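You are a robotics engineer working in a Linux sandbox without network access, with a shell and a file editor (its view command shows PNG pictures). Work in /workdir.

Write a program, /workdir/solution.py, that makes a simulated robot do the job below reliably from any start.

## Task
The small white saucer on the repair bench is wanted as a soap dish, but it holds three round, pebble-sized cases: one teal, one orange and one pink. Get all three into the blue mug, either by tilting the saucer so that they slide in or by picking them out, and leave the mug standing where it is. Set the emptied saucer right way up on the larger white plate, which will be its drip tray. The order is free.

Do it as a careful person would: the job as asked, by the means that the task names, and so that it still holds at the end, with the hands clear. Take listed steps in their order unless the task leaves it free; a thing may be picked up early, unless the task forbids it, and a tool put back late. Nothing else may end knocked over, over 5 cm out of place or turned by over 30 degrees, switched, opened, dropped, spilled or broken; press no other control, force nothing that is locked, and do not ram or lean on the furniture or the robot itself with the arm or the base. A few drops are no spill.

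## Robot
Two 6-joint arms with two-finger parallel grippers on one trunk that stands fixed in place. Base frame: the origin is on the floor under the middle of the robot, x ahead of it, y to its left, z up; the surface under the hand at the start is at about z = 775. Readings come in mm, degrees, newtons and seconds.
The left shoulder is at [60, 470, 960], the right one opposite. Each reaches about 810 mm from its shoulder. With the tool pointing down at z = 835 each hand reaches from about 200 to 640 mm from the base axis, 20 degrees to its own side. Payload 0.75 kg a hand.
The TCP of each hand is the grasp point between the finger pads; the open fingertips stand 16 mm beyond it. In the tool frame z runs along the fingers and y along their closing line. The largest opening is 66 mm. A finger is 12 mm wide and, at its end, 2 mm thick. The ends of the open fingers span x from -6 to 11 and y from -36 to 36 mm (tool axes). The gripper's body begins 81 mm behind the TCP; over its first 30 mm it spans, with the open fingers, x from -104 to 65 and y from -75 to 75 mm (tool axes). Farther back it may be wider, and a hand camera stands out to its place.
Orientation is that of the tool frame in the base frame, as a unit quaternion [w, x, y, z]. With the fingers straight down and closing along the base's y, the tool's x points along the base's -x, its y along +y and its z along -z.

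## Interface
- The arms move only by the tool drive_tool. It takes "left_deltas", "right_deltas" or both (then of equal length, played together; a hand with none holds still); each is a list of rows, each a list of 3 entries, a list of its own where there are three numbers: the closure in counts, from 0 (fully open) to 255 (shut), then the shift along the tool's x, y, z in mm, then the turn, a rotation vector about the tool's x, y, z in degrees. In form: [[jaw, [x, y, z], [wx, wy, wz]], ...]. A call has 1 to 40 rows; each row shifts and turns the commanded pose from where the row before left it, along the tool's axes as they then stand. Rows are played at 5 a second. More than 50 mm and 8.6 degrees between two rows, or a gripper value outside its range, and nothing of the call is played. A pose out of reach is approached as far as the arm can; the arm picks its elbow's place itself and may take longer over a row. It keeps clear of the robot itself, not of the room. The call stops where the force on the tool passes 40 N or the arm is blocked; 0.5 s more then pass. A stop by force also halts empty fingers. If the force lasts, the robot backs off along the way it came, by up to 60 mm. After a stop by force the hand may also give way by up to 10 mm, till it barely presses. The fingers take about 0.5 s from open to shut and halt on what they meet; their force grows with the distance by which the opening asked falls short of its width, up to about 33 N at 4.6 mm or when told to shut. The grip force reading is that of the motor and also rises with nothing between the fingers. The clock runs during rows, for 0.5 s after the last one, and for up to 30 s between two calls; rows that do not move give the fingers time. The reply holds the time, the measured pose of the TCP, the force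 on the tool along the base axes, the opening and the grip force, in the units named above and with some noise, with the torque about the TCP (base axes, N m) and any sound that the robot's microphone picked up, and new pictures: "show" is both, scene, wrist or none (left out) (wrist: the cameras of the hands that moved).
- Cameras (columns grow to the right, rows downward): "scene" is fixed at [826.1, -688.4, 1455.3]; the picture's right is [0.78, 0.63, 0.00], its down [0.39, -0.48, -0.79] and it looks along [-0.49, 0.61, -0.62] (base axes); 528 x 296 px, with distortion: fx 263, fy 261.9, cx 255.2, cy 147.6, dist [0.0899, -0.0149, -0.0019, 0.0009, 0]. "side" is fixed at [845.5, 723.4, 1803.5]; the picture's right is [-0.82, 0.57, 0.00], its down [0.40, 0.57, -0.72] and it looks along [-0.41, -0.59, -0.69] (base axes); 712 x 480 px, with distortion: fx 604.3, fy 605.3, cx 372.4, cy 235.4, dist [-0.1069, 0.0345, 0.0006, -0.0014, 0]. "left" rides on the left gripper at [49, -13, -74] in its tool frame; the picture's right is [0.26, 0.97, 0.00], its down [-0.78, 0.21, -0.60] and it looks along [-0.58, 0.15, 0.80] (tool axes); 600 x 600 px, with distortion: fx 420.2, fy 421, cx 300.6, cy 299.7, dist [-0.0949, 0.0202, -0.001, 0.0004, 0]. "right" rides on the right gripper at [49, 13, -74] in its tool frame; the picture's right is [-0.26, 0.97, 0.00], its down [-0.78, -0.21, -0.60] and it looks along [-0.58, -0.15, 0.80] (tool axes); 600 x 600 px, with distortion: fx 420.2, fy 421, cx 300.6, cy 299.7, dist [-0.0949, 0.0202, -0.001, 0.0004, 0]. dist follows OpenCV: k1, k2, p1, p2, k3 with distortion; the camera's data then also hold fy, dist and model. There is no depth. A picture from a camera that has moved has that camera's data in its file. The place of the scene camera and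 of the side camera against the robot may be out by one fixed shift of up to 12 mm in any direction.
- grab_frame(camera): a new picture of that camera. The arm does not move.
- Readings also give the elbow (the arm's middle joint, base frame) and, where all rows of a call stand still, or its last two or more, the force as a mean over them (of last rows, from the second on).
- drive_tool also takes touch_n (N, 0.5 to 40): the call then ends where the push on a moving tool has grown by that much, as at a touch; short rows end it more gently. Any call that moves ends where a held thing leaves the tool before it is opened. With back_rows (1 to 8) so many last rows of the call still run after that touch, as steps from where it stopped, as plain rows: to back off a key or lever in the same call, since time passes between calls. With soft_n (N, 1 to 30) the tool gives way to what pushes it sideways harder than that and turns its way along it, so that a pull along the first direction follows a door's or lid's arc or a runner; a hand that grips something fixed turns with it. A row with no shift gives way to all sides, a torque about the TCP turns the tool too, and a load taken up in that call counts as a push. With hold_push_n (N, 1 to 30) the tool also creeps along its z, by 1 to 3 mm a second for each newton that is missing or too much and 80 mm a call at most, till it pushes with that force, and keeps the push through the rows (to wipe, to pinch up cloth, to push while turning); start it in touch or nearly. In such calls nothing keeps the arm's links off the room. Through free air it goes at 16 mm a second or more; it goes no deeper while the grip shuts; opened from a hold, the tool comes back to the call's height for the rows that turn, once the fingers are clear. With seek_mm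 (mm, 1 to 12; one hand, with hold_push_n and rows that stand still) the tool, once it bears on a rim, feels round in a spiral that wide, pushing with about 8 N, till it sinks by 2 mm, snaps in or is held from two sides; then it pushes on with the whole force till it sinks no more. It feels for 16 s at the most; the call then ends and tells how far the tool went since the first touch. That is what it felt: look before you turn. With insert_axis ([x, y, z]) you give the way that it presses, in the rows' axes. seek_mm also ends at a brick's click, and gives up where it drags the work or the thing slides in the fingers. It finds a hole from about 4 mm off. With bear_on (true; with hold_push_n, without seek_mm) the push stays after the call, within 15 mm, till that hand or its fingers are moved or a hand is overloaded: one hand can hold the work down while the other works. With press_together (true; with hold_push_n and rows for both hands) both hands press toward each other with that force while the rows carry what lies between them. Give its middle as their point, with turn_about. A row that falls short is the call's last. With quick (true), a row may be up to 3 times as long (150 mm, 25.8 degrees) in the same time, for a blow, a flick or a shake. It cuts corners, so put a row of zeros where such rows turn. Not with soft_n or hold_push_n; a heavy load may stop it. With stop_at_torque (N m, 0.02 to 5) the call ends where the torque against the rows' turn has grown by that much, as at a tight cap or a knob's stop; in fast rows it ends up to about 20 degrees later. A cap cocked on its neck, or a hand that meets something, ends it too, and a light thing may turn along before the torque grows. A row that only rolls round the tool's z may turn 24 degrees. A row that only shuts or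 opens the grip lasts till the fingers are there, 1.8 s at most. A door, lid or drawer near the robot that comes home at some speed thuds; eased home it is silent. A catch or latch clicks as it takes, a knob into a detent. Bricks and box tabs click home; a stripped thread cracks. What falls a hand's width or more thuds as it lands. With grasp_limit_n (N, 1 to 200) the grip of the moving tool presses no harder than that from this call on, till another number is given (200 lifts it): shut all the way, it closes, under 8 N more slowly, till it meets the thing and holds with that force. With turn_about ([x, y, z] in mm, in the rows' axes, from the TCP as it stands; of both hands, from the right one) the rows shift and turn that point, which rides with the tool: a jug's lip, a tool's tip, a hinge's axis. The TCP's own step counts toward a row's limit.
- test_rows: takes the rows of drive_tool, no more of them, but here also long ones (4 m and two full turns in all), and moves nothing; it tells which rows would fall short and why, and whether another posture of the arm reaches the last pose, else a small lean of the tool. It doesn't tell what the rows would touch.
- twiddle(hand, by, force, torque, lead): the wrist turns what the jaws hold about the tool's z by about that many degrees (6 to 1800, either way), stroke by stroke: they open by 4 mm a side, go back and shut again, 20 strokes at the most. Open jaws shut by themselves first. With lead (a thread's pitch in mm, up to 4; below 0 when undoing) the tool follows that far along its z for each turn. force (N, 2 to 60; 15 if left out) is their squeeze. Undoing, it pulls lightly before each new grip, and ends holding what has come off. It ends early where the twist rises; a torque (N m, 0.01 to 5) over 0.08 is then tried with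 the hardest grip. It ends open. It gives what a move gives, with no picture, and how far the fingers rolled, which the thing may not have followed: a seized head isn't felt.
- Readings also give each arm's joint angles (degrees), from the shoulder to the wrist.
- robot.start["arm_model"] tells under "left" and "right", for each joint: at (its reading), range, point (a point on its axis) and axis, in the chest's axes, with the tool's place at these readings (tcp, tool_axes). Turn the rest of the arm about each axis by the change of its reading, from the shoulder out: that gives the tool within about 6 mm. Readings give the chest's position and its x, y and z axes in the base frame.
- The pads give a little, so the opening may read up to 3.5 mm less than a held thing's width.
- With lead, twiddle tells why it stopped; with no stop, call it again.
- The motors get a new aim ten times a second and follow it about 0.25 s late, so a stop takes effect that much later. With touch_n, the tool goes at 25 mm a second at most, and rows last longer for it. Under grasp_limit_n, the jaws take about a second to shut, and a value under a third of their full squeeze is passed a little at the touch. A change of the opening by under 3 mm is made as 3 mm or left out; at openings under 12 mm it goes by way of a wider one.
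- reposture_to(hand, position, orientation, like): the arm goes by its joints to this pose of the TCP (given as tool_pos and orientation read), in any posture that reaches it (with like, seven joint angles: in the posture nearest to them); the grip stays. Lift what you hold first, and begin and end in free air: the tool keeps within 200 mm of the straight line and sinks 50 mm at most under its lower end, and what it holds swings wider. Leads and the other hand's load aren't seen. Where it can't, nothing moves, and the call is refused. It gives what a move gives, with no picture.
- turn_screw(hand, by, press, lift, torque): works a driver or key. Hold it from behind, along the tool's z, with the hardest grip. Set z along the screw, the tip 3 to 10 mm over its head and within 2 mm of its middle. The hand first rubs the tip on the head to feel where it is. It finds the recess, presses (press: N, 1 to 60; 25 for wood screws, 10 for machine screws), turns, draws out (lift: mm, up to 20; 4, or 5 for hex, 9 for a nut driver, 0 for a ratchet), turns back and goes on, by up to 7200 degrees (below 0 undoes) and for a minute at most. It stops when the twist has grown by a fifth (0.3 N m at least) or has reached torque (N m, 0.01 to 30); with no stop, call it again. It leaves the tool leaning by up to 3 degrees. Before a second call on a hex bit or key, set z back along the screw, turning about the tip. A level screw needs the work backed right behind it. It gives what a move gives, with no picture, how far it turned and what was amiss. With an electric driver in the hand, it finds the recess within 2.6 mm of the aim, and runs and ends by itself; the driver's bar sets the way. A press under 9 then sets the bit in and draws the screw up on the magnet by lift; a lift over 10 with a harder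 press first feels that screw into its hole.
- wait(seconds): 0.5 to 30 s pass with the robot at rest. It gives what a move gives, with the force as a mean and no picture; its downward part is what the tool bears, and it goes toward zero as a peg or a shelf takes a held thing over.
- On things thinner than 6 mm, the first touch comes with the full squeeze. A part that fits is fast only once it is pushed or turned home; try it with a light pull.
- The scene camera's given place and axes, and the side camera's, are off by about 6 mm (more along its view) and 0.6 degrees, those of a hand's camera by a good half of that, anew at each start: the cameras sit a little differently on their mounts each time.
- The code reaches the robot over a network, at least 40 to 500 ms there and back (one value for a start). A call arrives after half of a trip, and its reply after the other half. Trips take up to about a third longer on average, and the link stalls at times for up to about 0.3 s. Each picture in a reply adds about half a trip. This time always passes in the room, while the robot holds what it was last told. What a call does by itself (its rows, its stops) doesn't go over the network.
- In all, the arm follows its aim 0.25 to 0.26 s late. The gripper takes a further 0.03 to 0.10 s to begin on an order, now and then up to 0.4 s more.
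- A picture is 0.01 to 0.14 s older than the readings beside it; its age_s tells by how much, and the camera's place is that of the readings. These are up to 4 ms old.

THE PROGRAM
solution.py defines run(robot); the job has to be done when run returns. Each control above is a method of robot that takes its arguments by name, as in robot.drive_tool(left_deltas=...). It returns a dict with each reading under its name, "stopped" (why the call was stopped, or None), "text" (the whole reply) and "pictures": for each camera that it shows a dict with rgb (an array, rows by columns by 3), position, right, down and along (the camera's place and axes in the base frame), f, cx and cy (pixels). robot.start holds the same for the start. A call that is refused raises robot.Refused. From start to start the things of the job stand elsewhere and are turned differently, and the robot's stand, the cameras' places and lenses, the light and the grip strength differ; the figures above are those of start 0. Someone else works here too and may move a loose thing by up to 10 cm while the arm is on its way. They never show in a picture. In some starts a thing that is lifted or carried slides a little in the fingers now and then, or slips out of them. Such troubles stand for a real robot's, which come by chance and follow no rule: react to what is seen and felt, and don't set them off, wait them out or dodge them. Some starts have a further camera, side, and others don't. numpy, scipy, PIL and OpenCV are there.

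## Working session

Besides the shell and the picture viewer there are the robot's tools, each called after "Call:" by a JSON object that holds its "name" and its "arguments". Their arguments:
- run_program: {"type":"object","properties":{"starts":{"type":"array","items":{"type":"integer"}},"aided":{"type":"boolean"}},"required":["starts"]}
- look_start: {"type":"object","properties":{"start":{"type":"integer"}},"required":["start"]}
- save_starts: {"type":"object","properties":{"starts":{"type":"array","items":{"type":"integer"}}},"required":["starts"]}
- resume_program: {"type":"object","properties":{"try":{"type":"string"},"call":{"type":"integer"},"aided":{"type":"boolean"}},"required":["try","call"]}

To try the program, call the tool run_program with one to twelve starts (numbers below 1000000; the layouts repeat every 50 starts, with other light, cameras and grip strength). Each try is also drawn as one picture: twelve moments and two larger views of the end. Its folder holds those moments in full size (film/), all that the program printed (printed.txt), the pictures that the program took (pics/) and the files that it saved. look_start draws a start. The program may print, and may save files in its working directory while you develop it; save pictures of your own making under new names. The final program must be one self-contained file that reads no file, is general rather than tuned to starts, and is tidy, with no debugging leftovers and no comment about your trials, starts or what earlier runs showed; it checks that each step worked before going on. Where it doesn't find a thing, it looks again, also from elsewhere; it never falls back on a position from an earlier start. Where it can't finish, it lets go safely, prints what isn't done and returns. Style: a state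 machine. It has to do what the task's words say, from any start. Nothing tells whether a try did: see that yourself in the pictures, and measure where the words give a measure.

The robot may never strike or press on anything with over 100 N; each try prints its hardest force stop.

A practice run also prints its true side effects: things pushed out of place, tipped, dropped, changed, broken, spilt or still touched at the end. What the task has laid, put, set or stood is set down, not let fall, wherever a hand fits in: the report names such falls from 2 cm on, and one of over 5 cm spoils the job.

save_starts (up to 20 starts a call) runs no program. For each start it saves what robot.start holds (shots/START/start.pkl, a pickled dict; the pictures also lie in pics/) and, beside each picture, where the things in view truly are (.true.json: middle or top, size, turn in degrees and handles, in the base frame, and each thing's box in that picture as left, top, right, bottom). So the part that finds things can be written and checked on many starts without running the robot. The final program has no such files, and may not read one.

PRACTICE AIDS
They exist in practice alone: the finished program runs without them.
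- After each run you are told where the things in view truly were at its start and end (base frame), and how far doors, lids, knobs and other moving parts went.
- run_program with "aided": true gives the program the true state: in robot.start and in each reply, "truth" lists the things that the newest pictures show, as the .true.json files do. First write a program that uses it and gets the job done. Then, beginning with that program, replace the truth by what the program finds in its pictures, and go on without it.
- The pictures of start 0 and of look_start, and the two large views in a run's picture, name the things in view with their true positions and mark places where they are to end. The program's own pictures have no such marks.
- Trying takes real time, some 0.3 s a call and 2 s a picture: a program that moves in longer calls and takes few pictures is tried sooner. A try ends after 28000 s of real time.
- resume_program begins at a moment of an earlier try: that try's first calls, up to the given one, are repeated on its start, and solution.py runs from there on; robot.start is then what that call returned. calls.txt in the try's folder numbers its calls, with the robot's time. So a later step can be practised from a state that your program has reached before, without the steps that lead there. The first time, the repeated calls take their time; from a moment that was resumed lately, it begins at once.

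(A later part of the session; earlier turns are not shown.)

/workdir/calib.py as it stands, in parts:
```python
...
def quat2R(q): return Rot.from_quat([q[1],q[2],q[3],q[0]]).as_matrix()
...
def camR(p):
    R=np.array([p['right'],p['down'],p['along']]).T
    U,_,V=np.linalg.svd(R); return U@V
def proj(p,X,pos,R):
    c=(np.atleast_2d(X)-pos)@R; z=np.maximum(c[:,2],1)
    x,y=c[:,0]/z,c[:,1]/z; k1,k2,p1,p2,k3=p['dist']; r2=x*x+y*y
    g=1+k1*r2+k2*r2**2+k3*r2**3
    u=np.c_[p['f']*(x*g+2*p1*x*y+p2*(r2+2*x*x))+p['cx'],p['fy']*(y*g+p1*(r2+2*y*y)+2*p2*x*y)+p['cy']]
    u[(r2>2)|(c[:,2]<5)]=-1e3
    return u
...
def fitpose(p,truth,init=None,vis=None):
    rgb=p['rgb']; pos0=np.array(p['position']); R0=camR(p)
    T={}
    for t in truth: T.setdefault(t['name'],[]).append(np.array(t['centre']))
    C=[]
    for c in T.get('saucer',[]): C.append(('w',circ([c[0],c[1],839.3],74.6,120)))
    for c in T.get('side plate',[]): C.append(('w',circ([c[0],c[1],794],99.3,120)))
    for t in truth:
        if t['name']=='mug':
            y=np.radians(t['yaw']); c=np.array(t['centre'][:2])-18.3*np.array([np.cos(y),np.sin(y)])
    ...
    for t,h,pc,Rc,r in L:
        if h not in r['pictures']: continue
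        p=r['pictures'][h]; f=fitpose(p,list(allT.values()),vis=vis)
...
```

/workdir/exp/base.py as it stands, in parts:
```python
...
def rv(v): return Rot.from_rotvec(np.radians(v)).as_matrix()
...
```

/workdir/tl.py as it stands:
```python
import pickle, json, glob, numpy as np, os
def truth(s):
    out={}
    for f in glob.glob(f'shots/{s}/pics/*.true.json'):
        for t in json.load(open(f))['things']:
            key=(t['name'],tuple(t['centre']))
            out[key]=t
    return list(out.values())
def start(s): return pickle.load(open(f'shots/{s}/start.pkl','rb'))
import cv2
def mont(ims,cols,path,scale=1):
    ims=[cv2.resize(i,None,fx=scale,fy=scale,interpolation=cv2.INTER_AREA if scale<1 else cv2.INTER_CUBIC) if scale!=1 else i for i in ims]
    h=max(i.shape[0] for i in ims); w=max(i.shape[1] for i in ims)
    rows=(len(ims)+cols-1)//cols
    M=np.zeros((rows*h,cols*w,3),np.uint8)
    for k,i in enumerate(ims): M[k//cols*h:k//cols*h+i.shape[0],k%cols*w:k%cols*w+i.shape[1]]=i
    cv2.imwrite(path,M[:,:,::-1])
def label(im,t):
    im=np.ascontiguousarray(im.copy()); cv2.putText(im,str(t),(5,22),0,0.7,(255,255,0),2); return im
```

View /workdir/v/a.png

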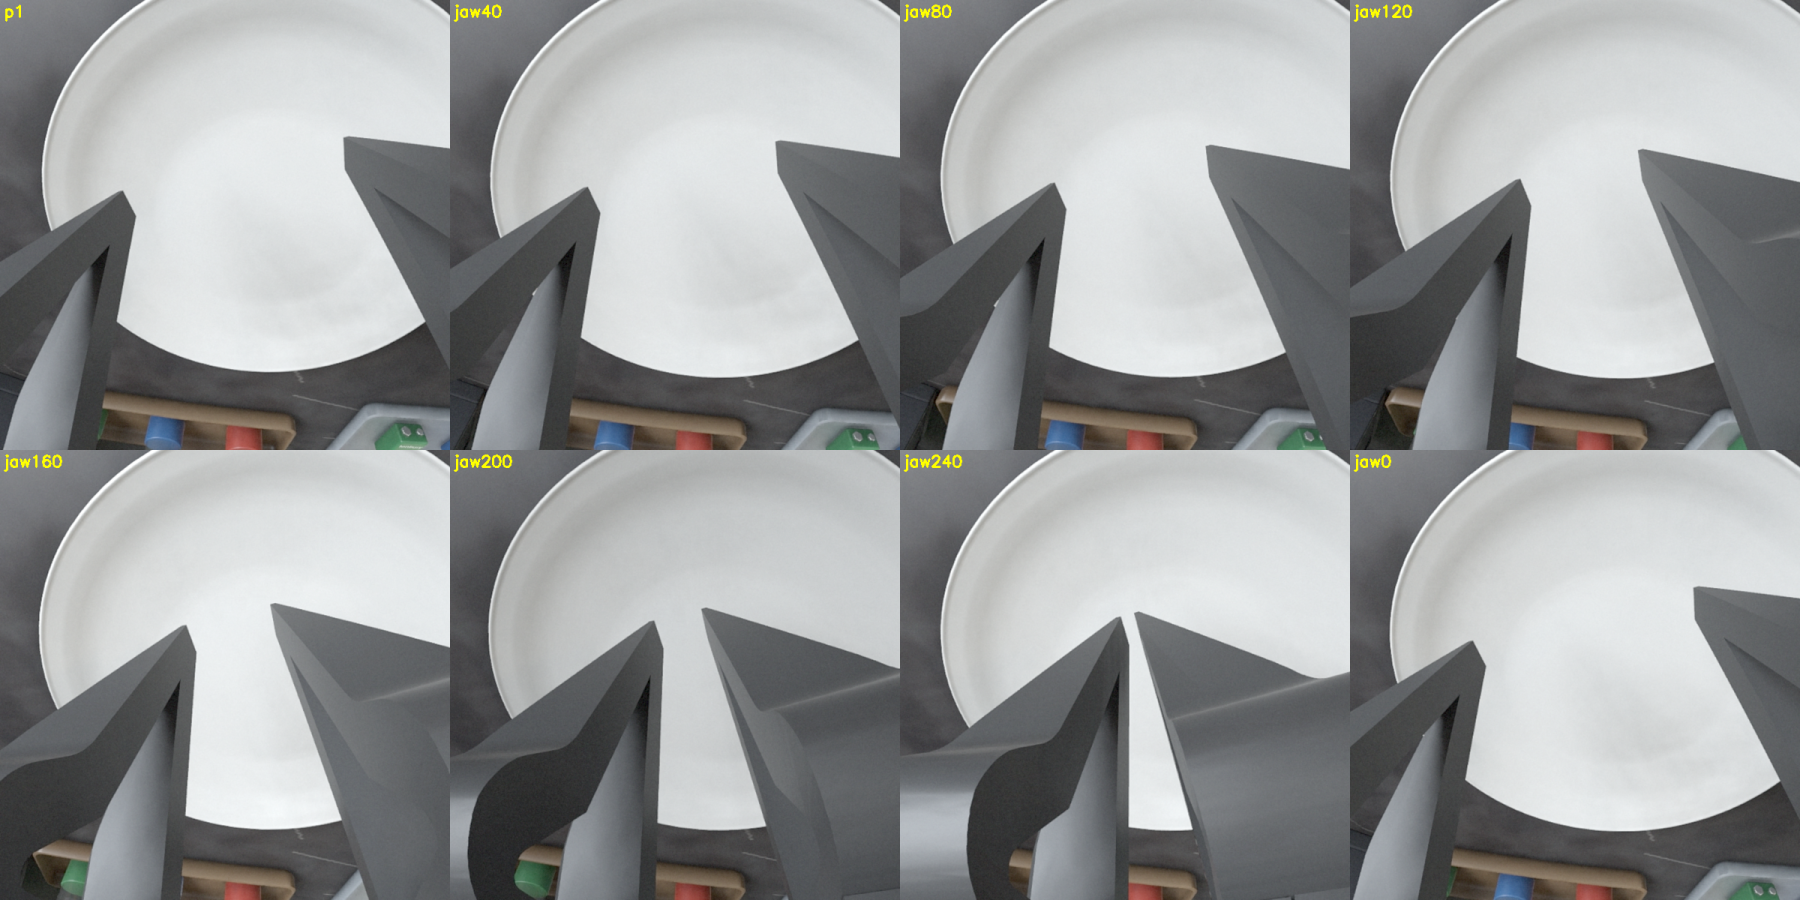

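View /workdir/v/b.png

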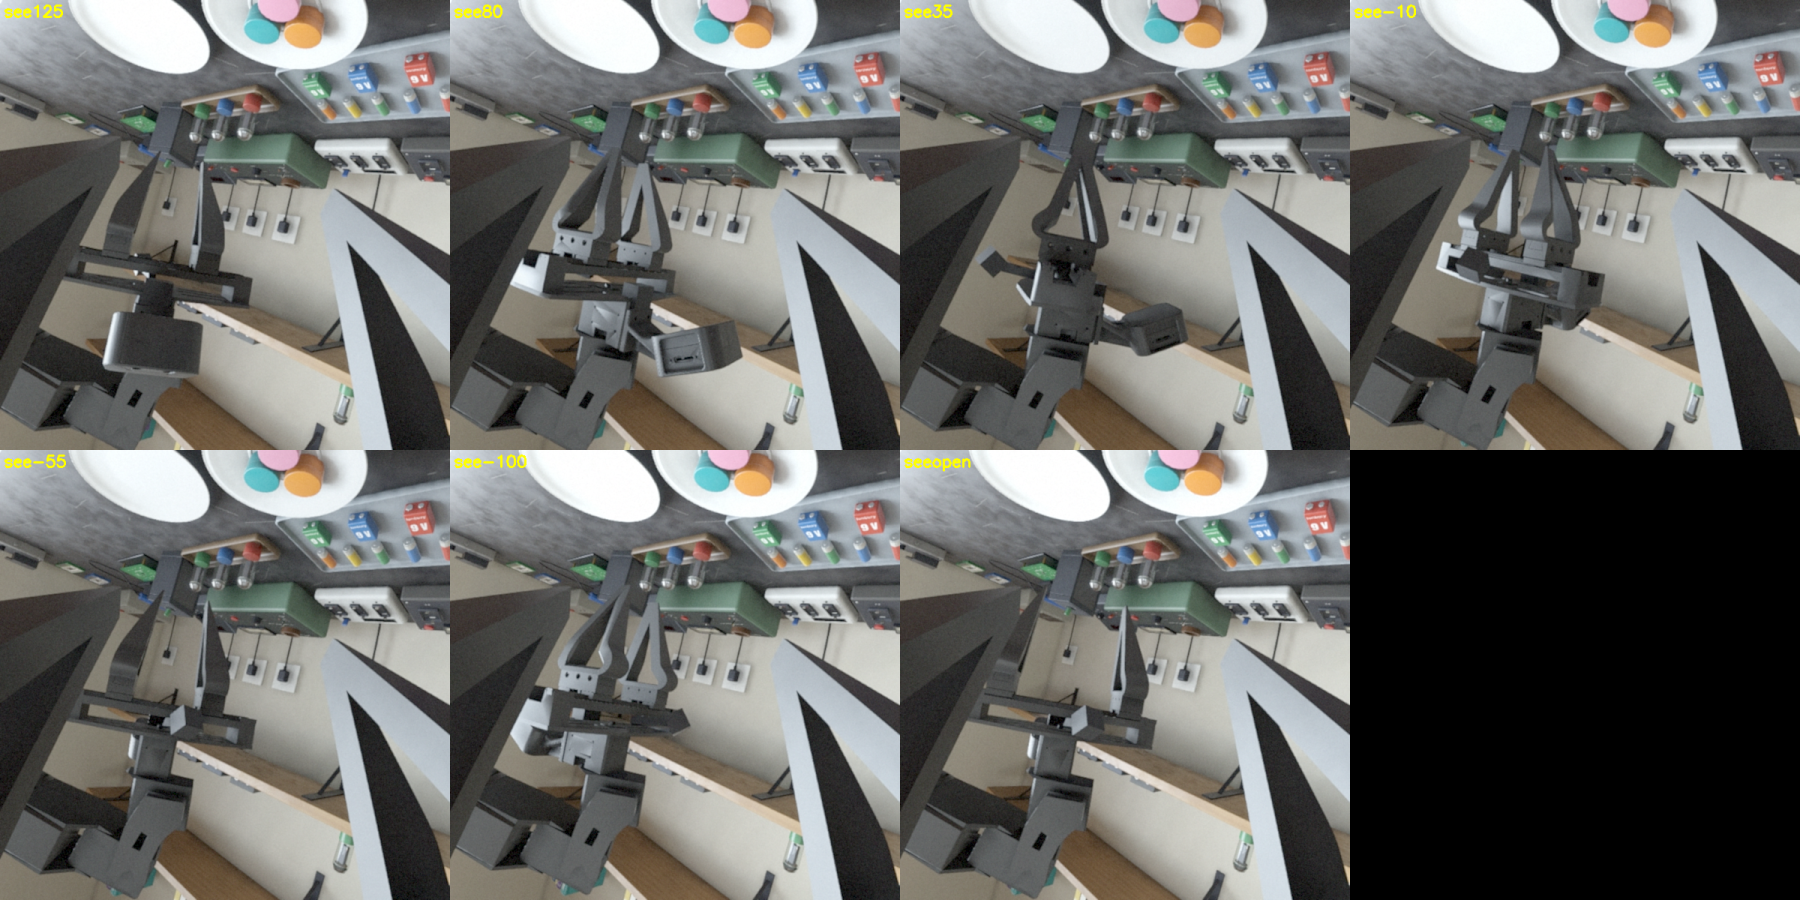

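```bash
cd /workdir; cat > rect.py <<'E'
from calib import *
L=pickle.load(open('runs/005_start0/log.pkl','rb'))
out=[]
for i,(t,h,pc,Rc,r) in enumerate(L):
    if t in('see-55','see35','see125'):
        rr=L[i-1][4]; pt=np.array(rr['right_tool_pos']); Rt=quat2R(rr['right_orientation']); p=r['pictures']['left']
        k=3
        a,z=np.meshgrid(np.arange(-130,130,1/k),np.arange(-200,50,1/k))
        X=np.stack([a,0*a,z],-1) if t=='see35' else np.stack([0*a,a,z],-1)
        u=proj(p,X.reshape(-1,3)@Rt.T+pt,np.array(p['position']),camR(p)).reshape(*a.shape,2).astype(np.float32)
        im=cv2.remap((255*(p['rgb']/255.)**.55).astype(np.uint8),u[...,0],u[...,1],cv2.INTER_CUBIC)
        for g in range(-120,130,20):
            cv2.line(im,((g+130)*k,0),((g+130)*k,750),(255,0,0),1); cv2.putText(im,str(g),((g+130)*k+2,12),0,.4,(255,255,0),1)
        for g in range(-200,50,20):
            cv2.line(im,(0,(g+200)*k),(780,(g+200)*k),(255,0,0),1); cv2.putText(im,str(g),(2,(g+200)*k-2),0,.4,(255,255,0),1)
        out.append(im)
mont(out[1:],2,'v/a.png')
E
python3 rect.py
```

```text
(no output)
```

View /workdir/v/a.png

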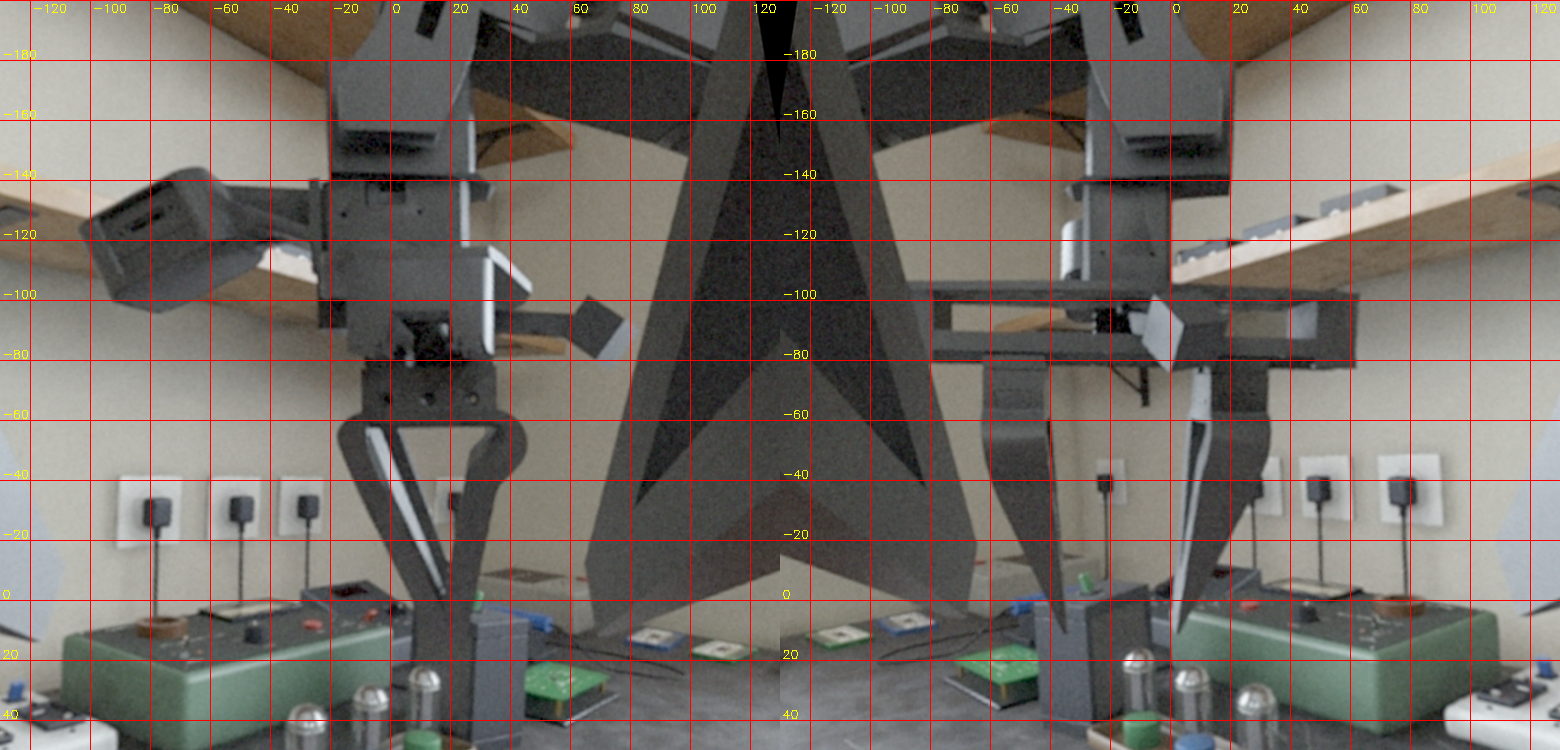

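```bash
cd /workdir; cat > fing.py <<'E'
from calib import *
L=pickle.load(open('runs/005_start0/log.pkl','rb'))
def undist(p,u):
    K=np.array([[p['f'],0,p['cx']],[0,p['fy'],p['cy']],[0,0,1]])
    n=cv2.undistortPointsIter(np.asarray(u,float).reshape(-1,1,2),K,np.array(p['dist']),None,None,(3,40,1e-9)).reshape(-1,2)
    return np.c_[n,np.ones(len(n))]
# rough corners (0.75 montage px): A,B,top-edge point,low-edge point for both fingers
rough={'p1':[[(123,191),(136,216),(60,238),(119,312)],[(344,138),(345,170),(440,147),(420,308)]],
'jaw40':[[(138,187),(151,213),(62,242),(133,328)],[(326,142),(328,174),(440,156),(400,322)]],
'jaw80':[[(154,183),(166,209),(62,242),(150,340)],[(306,146),(309,178),(435,167),(380,340)]],
'jaw120':[[(171,179),(181,206),(66,246),(167,350)],[(289,150),(292,182),(435,179),(360,355)]],
'jaw160':[[(186,175),(196,203),(70,254),(186,358)],[(271,154),(275,186),(435,193),(339,362)]],
'jaw200':[[(204,171),(213,199),(72,262),(208,365)],[(252,158),(257,190),(430,212),(314,368)]]}
data=[];vis=[]
for t,h,pc,Rc,r in L:
    if t not in rough: continue
    p=r['pictures'][h]; g=gaussian_filter(p['rgb'].mean(2),.6); w=r['right_width']
    pt=np.array(r[h+'_tool_pos']); Rt=quat2R(r[h+'_orientation']); cpos=Rt.T@(p['position']-pt); cR=Rt.T@camR(p)
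    for k,f in enumerate(rough[t]):
        A,B,C,D=[np.array(q)/.75 for q in f]; cen=(A+B+C+D)/4
        for name,(a,b),lo,hi in(('top',(A,C),.12,.9),('tip',(A,B),.2,.8),('low',(B,D),.05,.9)):
            d=(b-a)/np.linalg.norm(b-a); n=np.array([d[1],-d[0]]); n*=np.sign(n@(a-cen))
            P=a+np.linspace(lo,hi,20)[:,None]*(b-a); s=np.arange(-7,7.01,.25)
            Q=P[:,None]+s[None,:,None]*n; v=map_coordinates(g,[Q[...,1],Q[...,0]],order=3); dv=v[:,2:]-v[:,:-2]; i=dv.argmax(1)
            E=P+s[i+1][:,None]*n
            data.append((k,name,w,undist(p,E)@cR.T))
print(cpos,cR.round(4).T.tolist())
cpos=np.array([49,13,-74.]) if 0 else cpos
np.set_printoptions(precision=2)
for k in(0,1):
    sg=(-1,1)[k]
    def res(x):
        A,B,C,D=x[:3],x[3:6],np.r_[x[6:8],-15],np.r_[x[8:10],-15]; out=[]
        for kk,name,w,rays in data:
            if kk!=k: continue
            a,b={'top':(A,C),'tip':(A,B),'low':(B,D)}[name]; o=np.array([0,sg*w/2,0])-cpos
            n=np.cross(a+o,b+o); n/=np.linalg.norm(n); out.append(rays@n*420)
        return np.concatenate(out)
    r=least_squares(res,[8,sg*1,16,-3,0,16,20,sg*14,-15,sg*3],loss='soft_l1',f_scale=.3)
    print(k,r.x,np.std(res(r.x)))
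    for kk,name,w,rays in data: pass
E
python3 fing.py; python3 -c "
from tl import *
L=pickle.load(open('runs/005_start0/log.pkl','rb'))
g=lambda im:(255*(im/255.)**.6).astype(np.uint8)
im=g(L[1][4]['pictures']['right']['rgb']); im2=g(L[5][4]['pictures']['right']['rgb'])
mont([im[230:330,120:220],im[160:260,430:530],im2[210:310,200:300],im2[180:280,330:430]],4,'v/a.png',4)"
```

```text
[ 48.   12.4 -73.3] [[-0.2556, 0.9668, 0.0013], [-0.7763, -0.2045, -0.5962], [-0.5761, -0.1535, 0.8028]]
0 [ 10.06   2.67   9.16   0.01   2.87   8.5   13.95 -10.59  -8.74   0.36] 3.1639928960375205
1 [ 9.97  2.57  9.91 -0.58  2.38  9.32 14.35 14.76 -9.68  4.9 ] 0.4160428040092691
```

View /workdir/v/a.png

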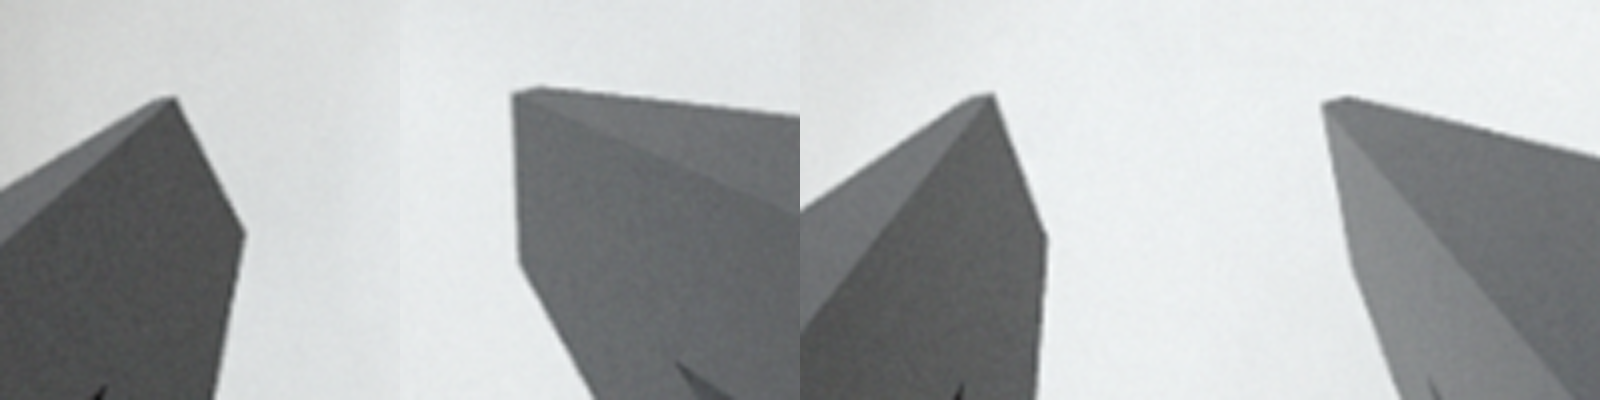

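```bash
cd /workdir; cat >> fing.py <<'E'
def res(x):
    A,B,A2,C,D=np.r_[x[0],0,x[1]],x[2:5],np.r_[x[5:7],x[1]],np.r_[x[7:9],-15],np.r_[x[9:11],-15]; out=[]; dy=x[11]; dR=rv(x[12:15]); gap=x[15]
    for k,name,w,rays in data:
        sg=(-1,1)[k]; m=np.array([1,sg,1])
        a,b={'top':(A2,C),'tip':(A,B),'low':(B,D)}[name]; o=np.array([0,sg*(w/2+gap)+dy,0])-cpos
        n=np.cross(a*m+o,b*m+o); n/=np.linalg.norm(n); out.append(rays@dR.T@n*420)
    return np.r_[np.concatenate(out),x[12:15]/.35]
r=least_squares(res,[10,9,0,0,9,10,1.3,14,12,-9,2,2.5,0,0,0,0],loss='cauchy',f_scale=.3)
print(r.x,np.median(np.abs(res(r.x))))
e=res(r.x)[:-3].reshape(-1,20)
for d,ee in zip(data,e): print(d[:3],np.round([np.median(ee[:6]),np.median(ee[-6:])],2),end=' | ')
E
python3 fing.py
```

```text
[ 48.   12.4 -73.3] [[-0.2556, 0.9668, 0.0013], [-0.7763, -0.2045, -0.5962], [-0.5761, -0.1535, 0.8028]]
0 [ 10.06   2.67   9.16   0.01   2.87   8.5   13.95 -10.59  -8.74   0.36] 3.1639928960375205
1 [ 9.97  2.57  9.91 -0.58  2.38  9.32 14.35 14.76 -9.68  4.9 ] 0.4160428040092691
[12.53  9.3  -0.46 -0.06  9.26  9.09  2.56 14.1  12.78 -9.02  2.32  3.09 -0.24 -0.   -0.28 -0.07] 0.21614670702688843
(0, 'top', 66.0) [ -0.11 -16.36] | (0, 'tip', 66.0) [0.03 0.25] | (0, 'low', 66.0) [ 0.   -0.01] | (1, 'top', 66.0) [-0.06  0.26] | (1, 'tip', 66.0) [0.04 0.08] | (1, 'low', 66.0) [0.44 1.27] | (0, 'top', 55.9) [ 0.31 -8.98] | (0, 'tip', 55.9) [0.33 0.33] | (0, 'low', 55.9) [0.29 0.21] | (1, 'top', 55.9) [-0.93 -0.93] | (1, 'tip', 55.9) [-0.21  0.05] | (1, 'low', 55.9) [-0.11  0.25] | (0, 'top', 45.1) [0.23 0.36] | (0, 'tip', 45.1) [0.03 0.06] | (0, 'low', 45.1) [0.09 0.29] | (1, 'top', 45.1) [-0.02  0.04] | (1, 'tip', 45.1) [0.4  0.48] | (1, 'low', 45.1) [0.55 1.12] | (0, 'top', 35.0) [-0.43 -0.26] | (0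, 'tip', 35.0) [-0.27 -0.2 ] | (0, 'low', 35.0) [-0.17 -0.08] | (1, 'top', 35.0) [-0.1  -0.31] | (1, 'tip', 35.0) [-0.49 -0.33] | (1, 'low', 35.0) [-0.33 -0.  ] | (0, 'top', 25.1) [-0.21  0.  ] | (0, 'tip', 25.1) [-0.2  -0.19] | (0, 'low', 25.1) [-0.19  0.05] | (1, 'top', 25.1) [-0.05 -0.37] | (1, 'tip', 25.1) [0.1  0.04] | (1, 'low', 25.1) [0.12 0.2 ] | (0, 'top', 14.0) [-0.6  -0.04] | (0, 'tip', 14.0) [0.06 0.04] | (0, 'low', 14.0) [0.04 0.69] | (1, 'top', 14.0) [0.56 0.07] | (1, 'tip', 14.0) [-0.18 -0.12] | (1, 'low', 14.0) [-0.15 -0.2 ] | 
```

```bash
cd /workdir; cat > plan0.py <<'E'
import numpy as np, itertools
from tl import *
from scipy.spatial.transform import Rotation as Rot
def rv(v): return Rot.from_rotvec(np.radians(v)).as_matrix()
DOWN=np.diag([-1.,1,-1])
def ori(az,tilt,roll=0): return rv([0,0,az])@rv([0,-tilt,0])@DOWN@rv([0,0,roll])
SH={'left':np.array([60,470,960.]),'right':np.array([60,-470,960.])}
def box(x,y,z,d=12):
    g=[np.linspace(a,b,max(2,int(abs(b-a)/d)+1)) for a,b in(x,y,z)]
    return np.array(np.meshgrid(*g)).reshape(3,-1).T
def fingers(w):
    P=[]
    for L in (0,4,8,12,18,25,35,45,57,70,97):
        l=min(L,68); k=min(L,60)
        for x in np.linspace(-3-.38*l,7+.3*l+(6 if L>50 else 0),4):
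            for y in (w/2+.1*k,w/2+1.3+.47*k):
                P+=[(x,y,16-L),(x,-y,16-L)]
    return np.array(P)
def body(h):
    s=-1 if h=='left' else 1
    return np.vstack([box((-25,25),(-75,75),(-111,-81),25),box((25,65),(13*s-14,13*s+14),(-98,-74),20),box((-104,-55),(-25,25),(-140,-92),25),box((-30,30),(-35,35),(-220,-111),30)])
def cyl(P,c,r,top):
    a=np.hypot(P[...,0]-c[0],P[...,1]-c[1])-r; b=P[...,2]-top
    return np.where((a>0)&(b>0),np.hypot(a,b),np.maximum(a,b))
def cands(h,c,others,S,M,w=48):
    out=[]; F=fingers(w); B=body(h)
    rad=np.degrees(np.arctan2(*(c-SH[h])[1::-1]))
    for tilt in (0,10,20,25,30,35,40,45,50):
        for d in range(-180,180,10):
            for roll in (0,180):
                if tilt==0 and roll: continue
                if tilt>0 and abs(d)>90: continue
                R=ori(rad+d,tilt,roll)
                tip=c+[0,0,-3]+R[:,2]*0; tcp=tip-R@[2,0,16-4]; tcp[2]=c[2]-4-(R@[2,0,16])[2]
                W=tcp-200*R[:,2]
                reach=max(np.linalg.norm(W-SH[h]),np.linalg.norm(W+[0,0,30]-SH[h]))
                if reach>594: continue
                Pf=F@R.T+tcp; Pb=B@R.T+tcp
                cn=min([cyl(Pf,o,18,846).min() for o in others]+[30])
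                r=np.hypot(*(Pb-S)[:,:2].T); cs=cyl(Pb,S,75,846).min()
                cm=min(cyl(np.vstack([Pf,Pb]),M,39,870).min(),cyl(np.vstack([Pf,Pb]),M,78,862).min())
                sc=min(cn/6,cs/15,cm/20,1)-tilt/200
                out.append((sc,h,tilt,d,roll,round(reach),round(cn,1),round(cs),round(cm)))
    return max(out) if out else (-9,h)
for s in range(30):
    T=truth(s); S=np.array([t['centre'] for t in T if t['name']=='saucer'][0])
    m=[t for t in T if t['name']=='mug'][0]; y=np.radians(m['yaw']); M=np.array(m['centre'])-18.3*np.array([np.cos(y),np.sin(y),0])
    C={'teal':S+[0,-21,6],'orange':S+[20,12,6],'pink':S+[-20,12,6]}
    memo={}
    def best(h,n,rest):
        k=(h,n,frozenset(rest))
        if k not in memo: memo[k]=cands(h,C[n],[C[o] for o in rest],S,M)
        return memo[k]
    res=[]
    for order in itertools.permutations(C):
        b=[best('left',n,order[i+1:]) for i,n in enumerate(order)]
        res.append((min(x[0] for x in b),order,b))
    r=max(res)
    print(s,S[:2],M[:2].round(),'Dmug',round(np.linalg.norm((M-SH['left'])[:2])),round(r[0],2),[(n,)+tuple(float(v) for v in x[2:]) for n,x in zip(r[1],r[2])])
    if r[0]<.5:
        res=[]
        for order in itertools.permutations(C):
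            b=[max(best('left',n,order[i+1:]),(lambda x:(x[0]-.25,)+x[1:])(best('right',n,order[i+1:]))) for i,n in enumerate(order)]
            res.append((min(x[0] for x in b),order,b))
        r=max(res); print('      both',round(r[0],2),[(n,x[1])+tuple(float(v) for v in x[2:]) for n,x in zip(r[1],r[2])])
E
time python3 plan0.py
```

```text
0 [480. -70.] [407. 226.] Dmug 424 0.8 [('pink', 25.0, 30.0, 180.0, 593.0, 7.1, 64.0, 123.0), ('orange', 40.0, -40.0, 180.0, 592.0, 9.0, 46.0, 52.0), ('teal', 35.0, 20.0, 180.0, 592.0, 30.0, 46.0, 137.0)]
1 [530. -20.] [442. 216.] Dmug 458 0.8 [('pink', 20.0, 10.0, 180.0, 593.0, 8.0, 68.0, 59.0), ('orange', 40.0, -40.0, 180.0, 589.0, 6.5, 46.0, 22.0), ('teal', 30.0, 0.0, 180.0, 593.0, 30.0, 52.0, 58.0)]
2 [480. -20.] [398. 141.] Dmug 471 0.88 [('pink', 20.0, 30.0, 180.0, 570.0, 6.0, 68.0, 22.0), ('orange', 25.0, -40.0, 180.0, 591.0, 7.9, 63.0, 23.0), ('teal', 25.0, 30.0, 180.0, 592.0, 30.0, 61.0, 45.0)]
3 [480.  30.] [468. 271.] Dmug 454 0.9 [('pink', 10.0, 20.0, 180.0, 561.0, 8.2, 77.0, 89.0), ('orange', 20.0, -40.0, 180.0, 569.0, 6.8, 68.0, 40.0), ('teal', 20.0, 50.0, 180.0, 588.0, 30.0, 68.0, 127.0)]
4 [480.  30.] [364. 205.] Dmug 403 0.9 [('pink', 10.0, 20.0, 180.0, 561.0, 8.2, 77.0, 58.0), ('orange', 20.0, -40.0, 180.0, 569.0, 6.8, 68.0, 43.0), ('teal', 20.0, 50.0, 180.0, 588.0, 30.0, 68.0, 77.0)]
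5 [530. -20.] [551. 267.] Dmug 532 0.8 [('pink', 20.0, 10.0, 180.0, 593.0, 8.0, 68.0, 119.0), ('orange', 40.0, -40.0, 180.0, 589.0, 6.5, 46.0, 27.0), ('teal', 30.0, 0.0, 180.0, 593.0, 30.0, 52.0, 133.0)]
6 [480.  30.] [458. 254.] Dmug 453 0.9 [('pink', 10.0, 20.0, 180.0, 561.0, 8.2, 77.0, 75.0), ('orange', 20.0, -40.0, 180.0, 569.0, 6.8, 68.0, 35.0), ('teal', 20.0, 50.0, 180.0, 588.0, 30.0, 68.0, 112.0)]
7 [530. -20.] [437. 246.] Dmug 439 0.8 [('pink', 20.0, 10.0, 180.0, 593.0, 8.0, 68.0, 84.0), ('orange', 40.0, -40.0, 180.0, 589.0, 6.5, 46.0, 34.0), ('teal', 30.0, 0.0, 180.0, 593.0, 30.0, 52.0, 86.0)]
8 [480. -70.] [453. 161.] Dmug 499 0.78 [('pink', 25.0, 30.0, 180.0, 593.0, 7.1, 64.0, 68.0), ('orange', 45.0, -40.0, 0.0, 584.0, 9.0, 34.0, 22.0), ('teal', 35.0, 20.0, 180.0, 592.0, 30.0, 46.0, 78.0)]
9 [480.  30.] [503. 237.] Dmug 500 0.9 [('pink', 10.0, 20.0, 180.0, 561.0, 8.2, 77.0, 68.0), ('orange', 20.0, -40.0, 180.0, 569.0, 6.8, 68.0, 34.0), ('teal', 20.0, 50.0, 180.0, 588.0, 30.0, 68.0, 104.0)]
10 [480. -70.] [479. 106.] Dmug 555 0.2 [('pink', 25.0, 30.0, 180.0, 593.0, 7.1, 64.0, 30.0), ('orange', 35.0, -30.0, 0.0, 592.0, 4.7, 39.0, 8.0), ('teal', 35.0, 20.0, 180.0, 592.0, 30.0, 46.0, 38.0)]
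      both 0.75 [('pink', 'left', 25.0, 30.0, 180.0, 593.0, 7.1, 64.0, 30.0), ('teal', 'right', 0.0, 170.0, 0.0, 576.0, 8.5, 76.0, 66.0), ('orange', 'left', 40.0, 40.0, 180.0, 592.0, 30.0, 37.0, 28.0)]
11 [480. -20.] [366. 169.] Dmug 429 0.88 [('pink', 20.0, 30.0, 180.0, 570.0, 6.0, 68.0, 48.0), ('orange', 25.0, -40.0, 180.0, 591.0, 7.9, 63.0, 39.0), ('teal', 25.0, 30.0, 180.0, 592.0, 30.0, 61.0, 64.0)]
12 [530. -20.] [459. 191.] Dmug 486 0.8 [('pink', 20.0, 10.0, 180.0, 593.0, 8.0, 68.0, 46.0), ('orange', 40.0, -40.0, 0.0, 592.0, 6.5, 36.0, 27.0), ('teal', 30.0, 0.0, 180.0, 593.0, 30.0, 52.0, 34.0)]
13 [480.  30.] [480. 255.] Dmug 472 0.9 [('pink', 10.0, 20.0, 180.0, 561.0, 8.2, 77.0, 78.0), ('orange', 20.0, -40.0, 180.0, 569.0, 6.8, 68.0, 35.0), ('teal', 20.0, 50.0, 180.0, 588.0, 30.0, 68.0, 116.0)]
14 [480.  30.] [432. 181.] Dmug 471 0.9 [('pink', 10.0, 10.0, 0.0, 563.0, 6.0, 67.0, 19.0), ('orange', 20.0, -40.0, 180.0, 569.0, 6.8, 68.0, 27.0), ('teal', 20.0, 50.0, 180.0, 588.0, 30.0, 68.0, 46.0)]
15 [530. -70.] [512.  73.] Dmug 602 -0.77 [('pink', 45.0, 40.0, 180.0, 588.0, 1.2, 48.0, 5.0), ('orange', 45.0, -20.0, 0.0, 586.0, -0.7, 27.0, -11.0), ('teal', 50.0, 20.0, 180.0, 582.0, 30.0, 28.0, 6.0)]
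      both 0.62 [('teal', 'right', 10.0, 50.0, 180.0, 591.0, 7.9, 77.0, 74.0), ('pink', 'right', 25.0, -10.0, 180.0, 529.0, 9.6, 63.0, 21.0), ('orange', 'right', 20.0, 30.0, 180.0, 586.0, 30.0, 67.0, 36.0)]
16 [480. -20.] [398. 214.] Dmug 424 0.88 [('pink', 20.0, 30.0, 180.0, 570.0, 6.0, 68.0, 78.0), ('orange', 25.0, -40.0, 180.0, 591.0, 7.9, 63.0, 39.0), ('teal', 25.0, 30.0, 180.0, 592.0, 30.0, 61.0, 103.0)]
17 [480. -70.] [415. 161.] Dmug 470 0.78 [('pink', 25.0, 30.0, 180.0, 593.0, 7.1, 64.0, 67.0), ('orange', 45.0, -40.0, 0.0, 584.0, 9.0, 34.0, 36.0), ('teal', 35.0, 20.0, 180.0, 592.0, 30.0, 46.0, 79.0)]
18 [480.  30.] [514. 251.] Dmug 505 0.9 [('pink', 10.0, 20.0, 180.0, 561.0, 8.2, 77.0, 84.0), ('orange', 20.0, -40.0, 180.0, 569.0, 6.8, 68.0, 35.0), ('teal', 20.0, 50.0, 180.0, 588.0, 30.0, 68.0, 118.0)]
19 [480. -20.] [476. 212.] Dmug 490 0.88 [('pink', 20.0, 30.0, 180.0, 570.0, 6.0, 68.0, 79.0), ('orange', 25.0, -40.0, 180.0, 591.0, 7.9, 63.0, 23.0), ('teal', 25.0, 30.0, 180.0, 592.0, 30.0, 61.0, 97.0)]
20 [480.  30.] [444. 179.] Dmug 482 0.7 [('pink', 10.0, 10.0, 0.0, 563.0, 6.0, 67.0, 15.0), ('teal', 25.0, -60.0, 0.0, 593.0, 7.4, 41.0, 25.0), ('orange', 10.0, 20.0, 180.0, 589.0, 30.0, 77.0, 21.0)]
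21 [480. -70.] [488.  98.] Dmug 567 0.2 [('pink', 25.0, 30.0, 180.0, 593.0, 7.1, 64.0, 27.0), ('orange', 35.0, -30.0, 0.0, 592.0, 4.7, 39.0, 8.0), ('teal', 35.0, 20.0, 180.0, 592.0, 30.0, 46.0, 36.0)]
      both 0.75 [('pink', 'left', 25.0, 30.0, 180.0, 593.0, 7.1, 64.0, 27.0), ('teal', 'right', 0.0, 170.0, 0.0, 576.0, 8.5, 76.0, 59.0), ('orange', 'left', 40.0, 40.0, 180.0, 592.0, 30.0, 37.0, 22.0)]
22 [480. -70.] [376. 104.] Dmug 483 0.8 [('pink', 25.0, 30.0, 180.0, 593.0, 7.1, 64.0, 27.0), ('orange', 40.0, -40.0, 180.0, 592.0, 9.0, 46.0, 23.0), ('teal', 35.0, 10.0, 0.0, 589.0, 30.0, 27.0, 48.0)]
23 [530. -20.] [506. 221.] Dmug 511 0.8 [('pink', 20.0, 10.0, 180.0, 593.0, 8.0, 68.0, 77.0), ('orange', 40.0, -40.0, 0.0, 592.0, 6.5, 36.0, 39.0), ('teal', 30.0, 0.0, 180.0, 593.0, 30.0, 52.0, 72.0)]
24 [480. -70.] [474. 218.] Dmug 485 0.8 [('pink', 25.0, 30.0, 180.0, 593.0, 7.1, 64.0, 119.0), ('orange', 40.0, -40.0, 180.0, 592.0, 9.0, 46.0, 29.0), ('teal', 35.0, 20.0, 180.0, 592.0, 30.0, 46.0, 132.0)]
25 [480. -20.] [389. 266.] Dmug 387 0.88 [('pink', 20.0, 30.0, 180.0, 570.0, 6.0, 68.0, 123.0), ('orange', 25.0, -40.0, 180.0, 591.0, 7.9, 63.0, 82.0), ('teal', 25.0, 30.0, 180.0, 592.0, 30.0, 61.0, 151.0)]
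26 [480. -20.] [370. 275.] Dmug 366 0.88 [('pink', 20.0, 30.0, 180.0, 570.0, 6.0, 68.0, 135.0), ('orange', 25.0, -40.0, 180.0, 591.0, 7.9, 63.0, 100.0), ('teal', 25.0, 30.0, 180.0, 592.0, 30.0, 61.0, 165.0)]
27 [530.  30.] [578. 191.] Dmug 588 0.63 [('pink', 10.0, 10.0, 180.0, 594.0, 8.4, 77.0, 39.0), ('orange', 25.0, -40.0, 180.0, 592.0, 5.3, 63.0, 15.0), ('teal', 20.0, 0.0, 180.0, 593.0, 30.0, 68.0, 46.0)]
28 [530. -70.] [426. 125.] Dmug 503 0.33 [('pink', 35.0, 20.0, 0.0, 588.0, 9.8, 48.0, 42.0), ('orange', 50.0, -30.0, 0.0, 588.0, 3.5, 28.0, 19.0), ('teal', 45.0, 10.0, 0.0, 589.0, 30.0, 19.0, 59.0)]
      both 0.7 [('teal', 'right', 10.0, 50.0, 180.0, 591.0, 7.9, 77.0, 129.0), ('pink', 'left', 35.0, 20.0, 0.0, 588.0, 10.7, 48.0, 42.0), ('orange', 'left', 40.0, 10.0, 0.0, 592.0, 30.0, 25.0, 40.0)]
29 [480.  30.] [359. 184.] Dmug 414 0.9 [('pink', 10.0, 20.0, 180.0, 561.0, 8.2, 77.0, 49.0), ('orange', 20.0, -40.0, 180.0, 569.0, 6.8, 68.0, 43.0), ('teal', 20.0, 50.0, 180.0, 588.0, 30.0, 68.0, 66.0)]
real	0m14.855s
user	0m14.808s
sys	0m0.094s
```

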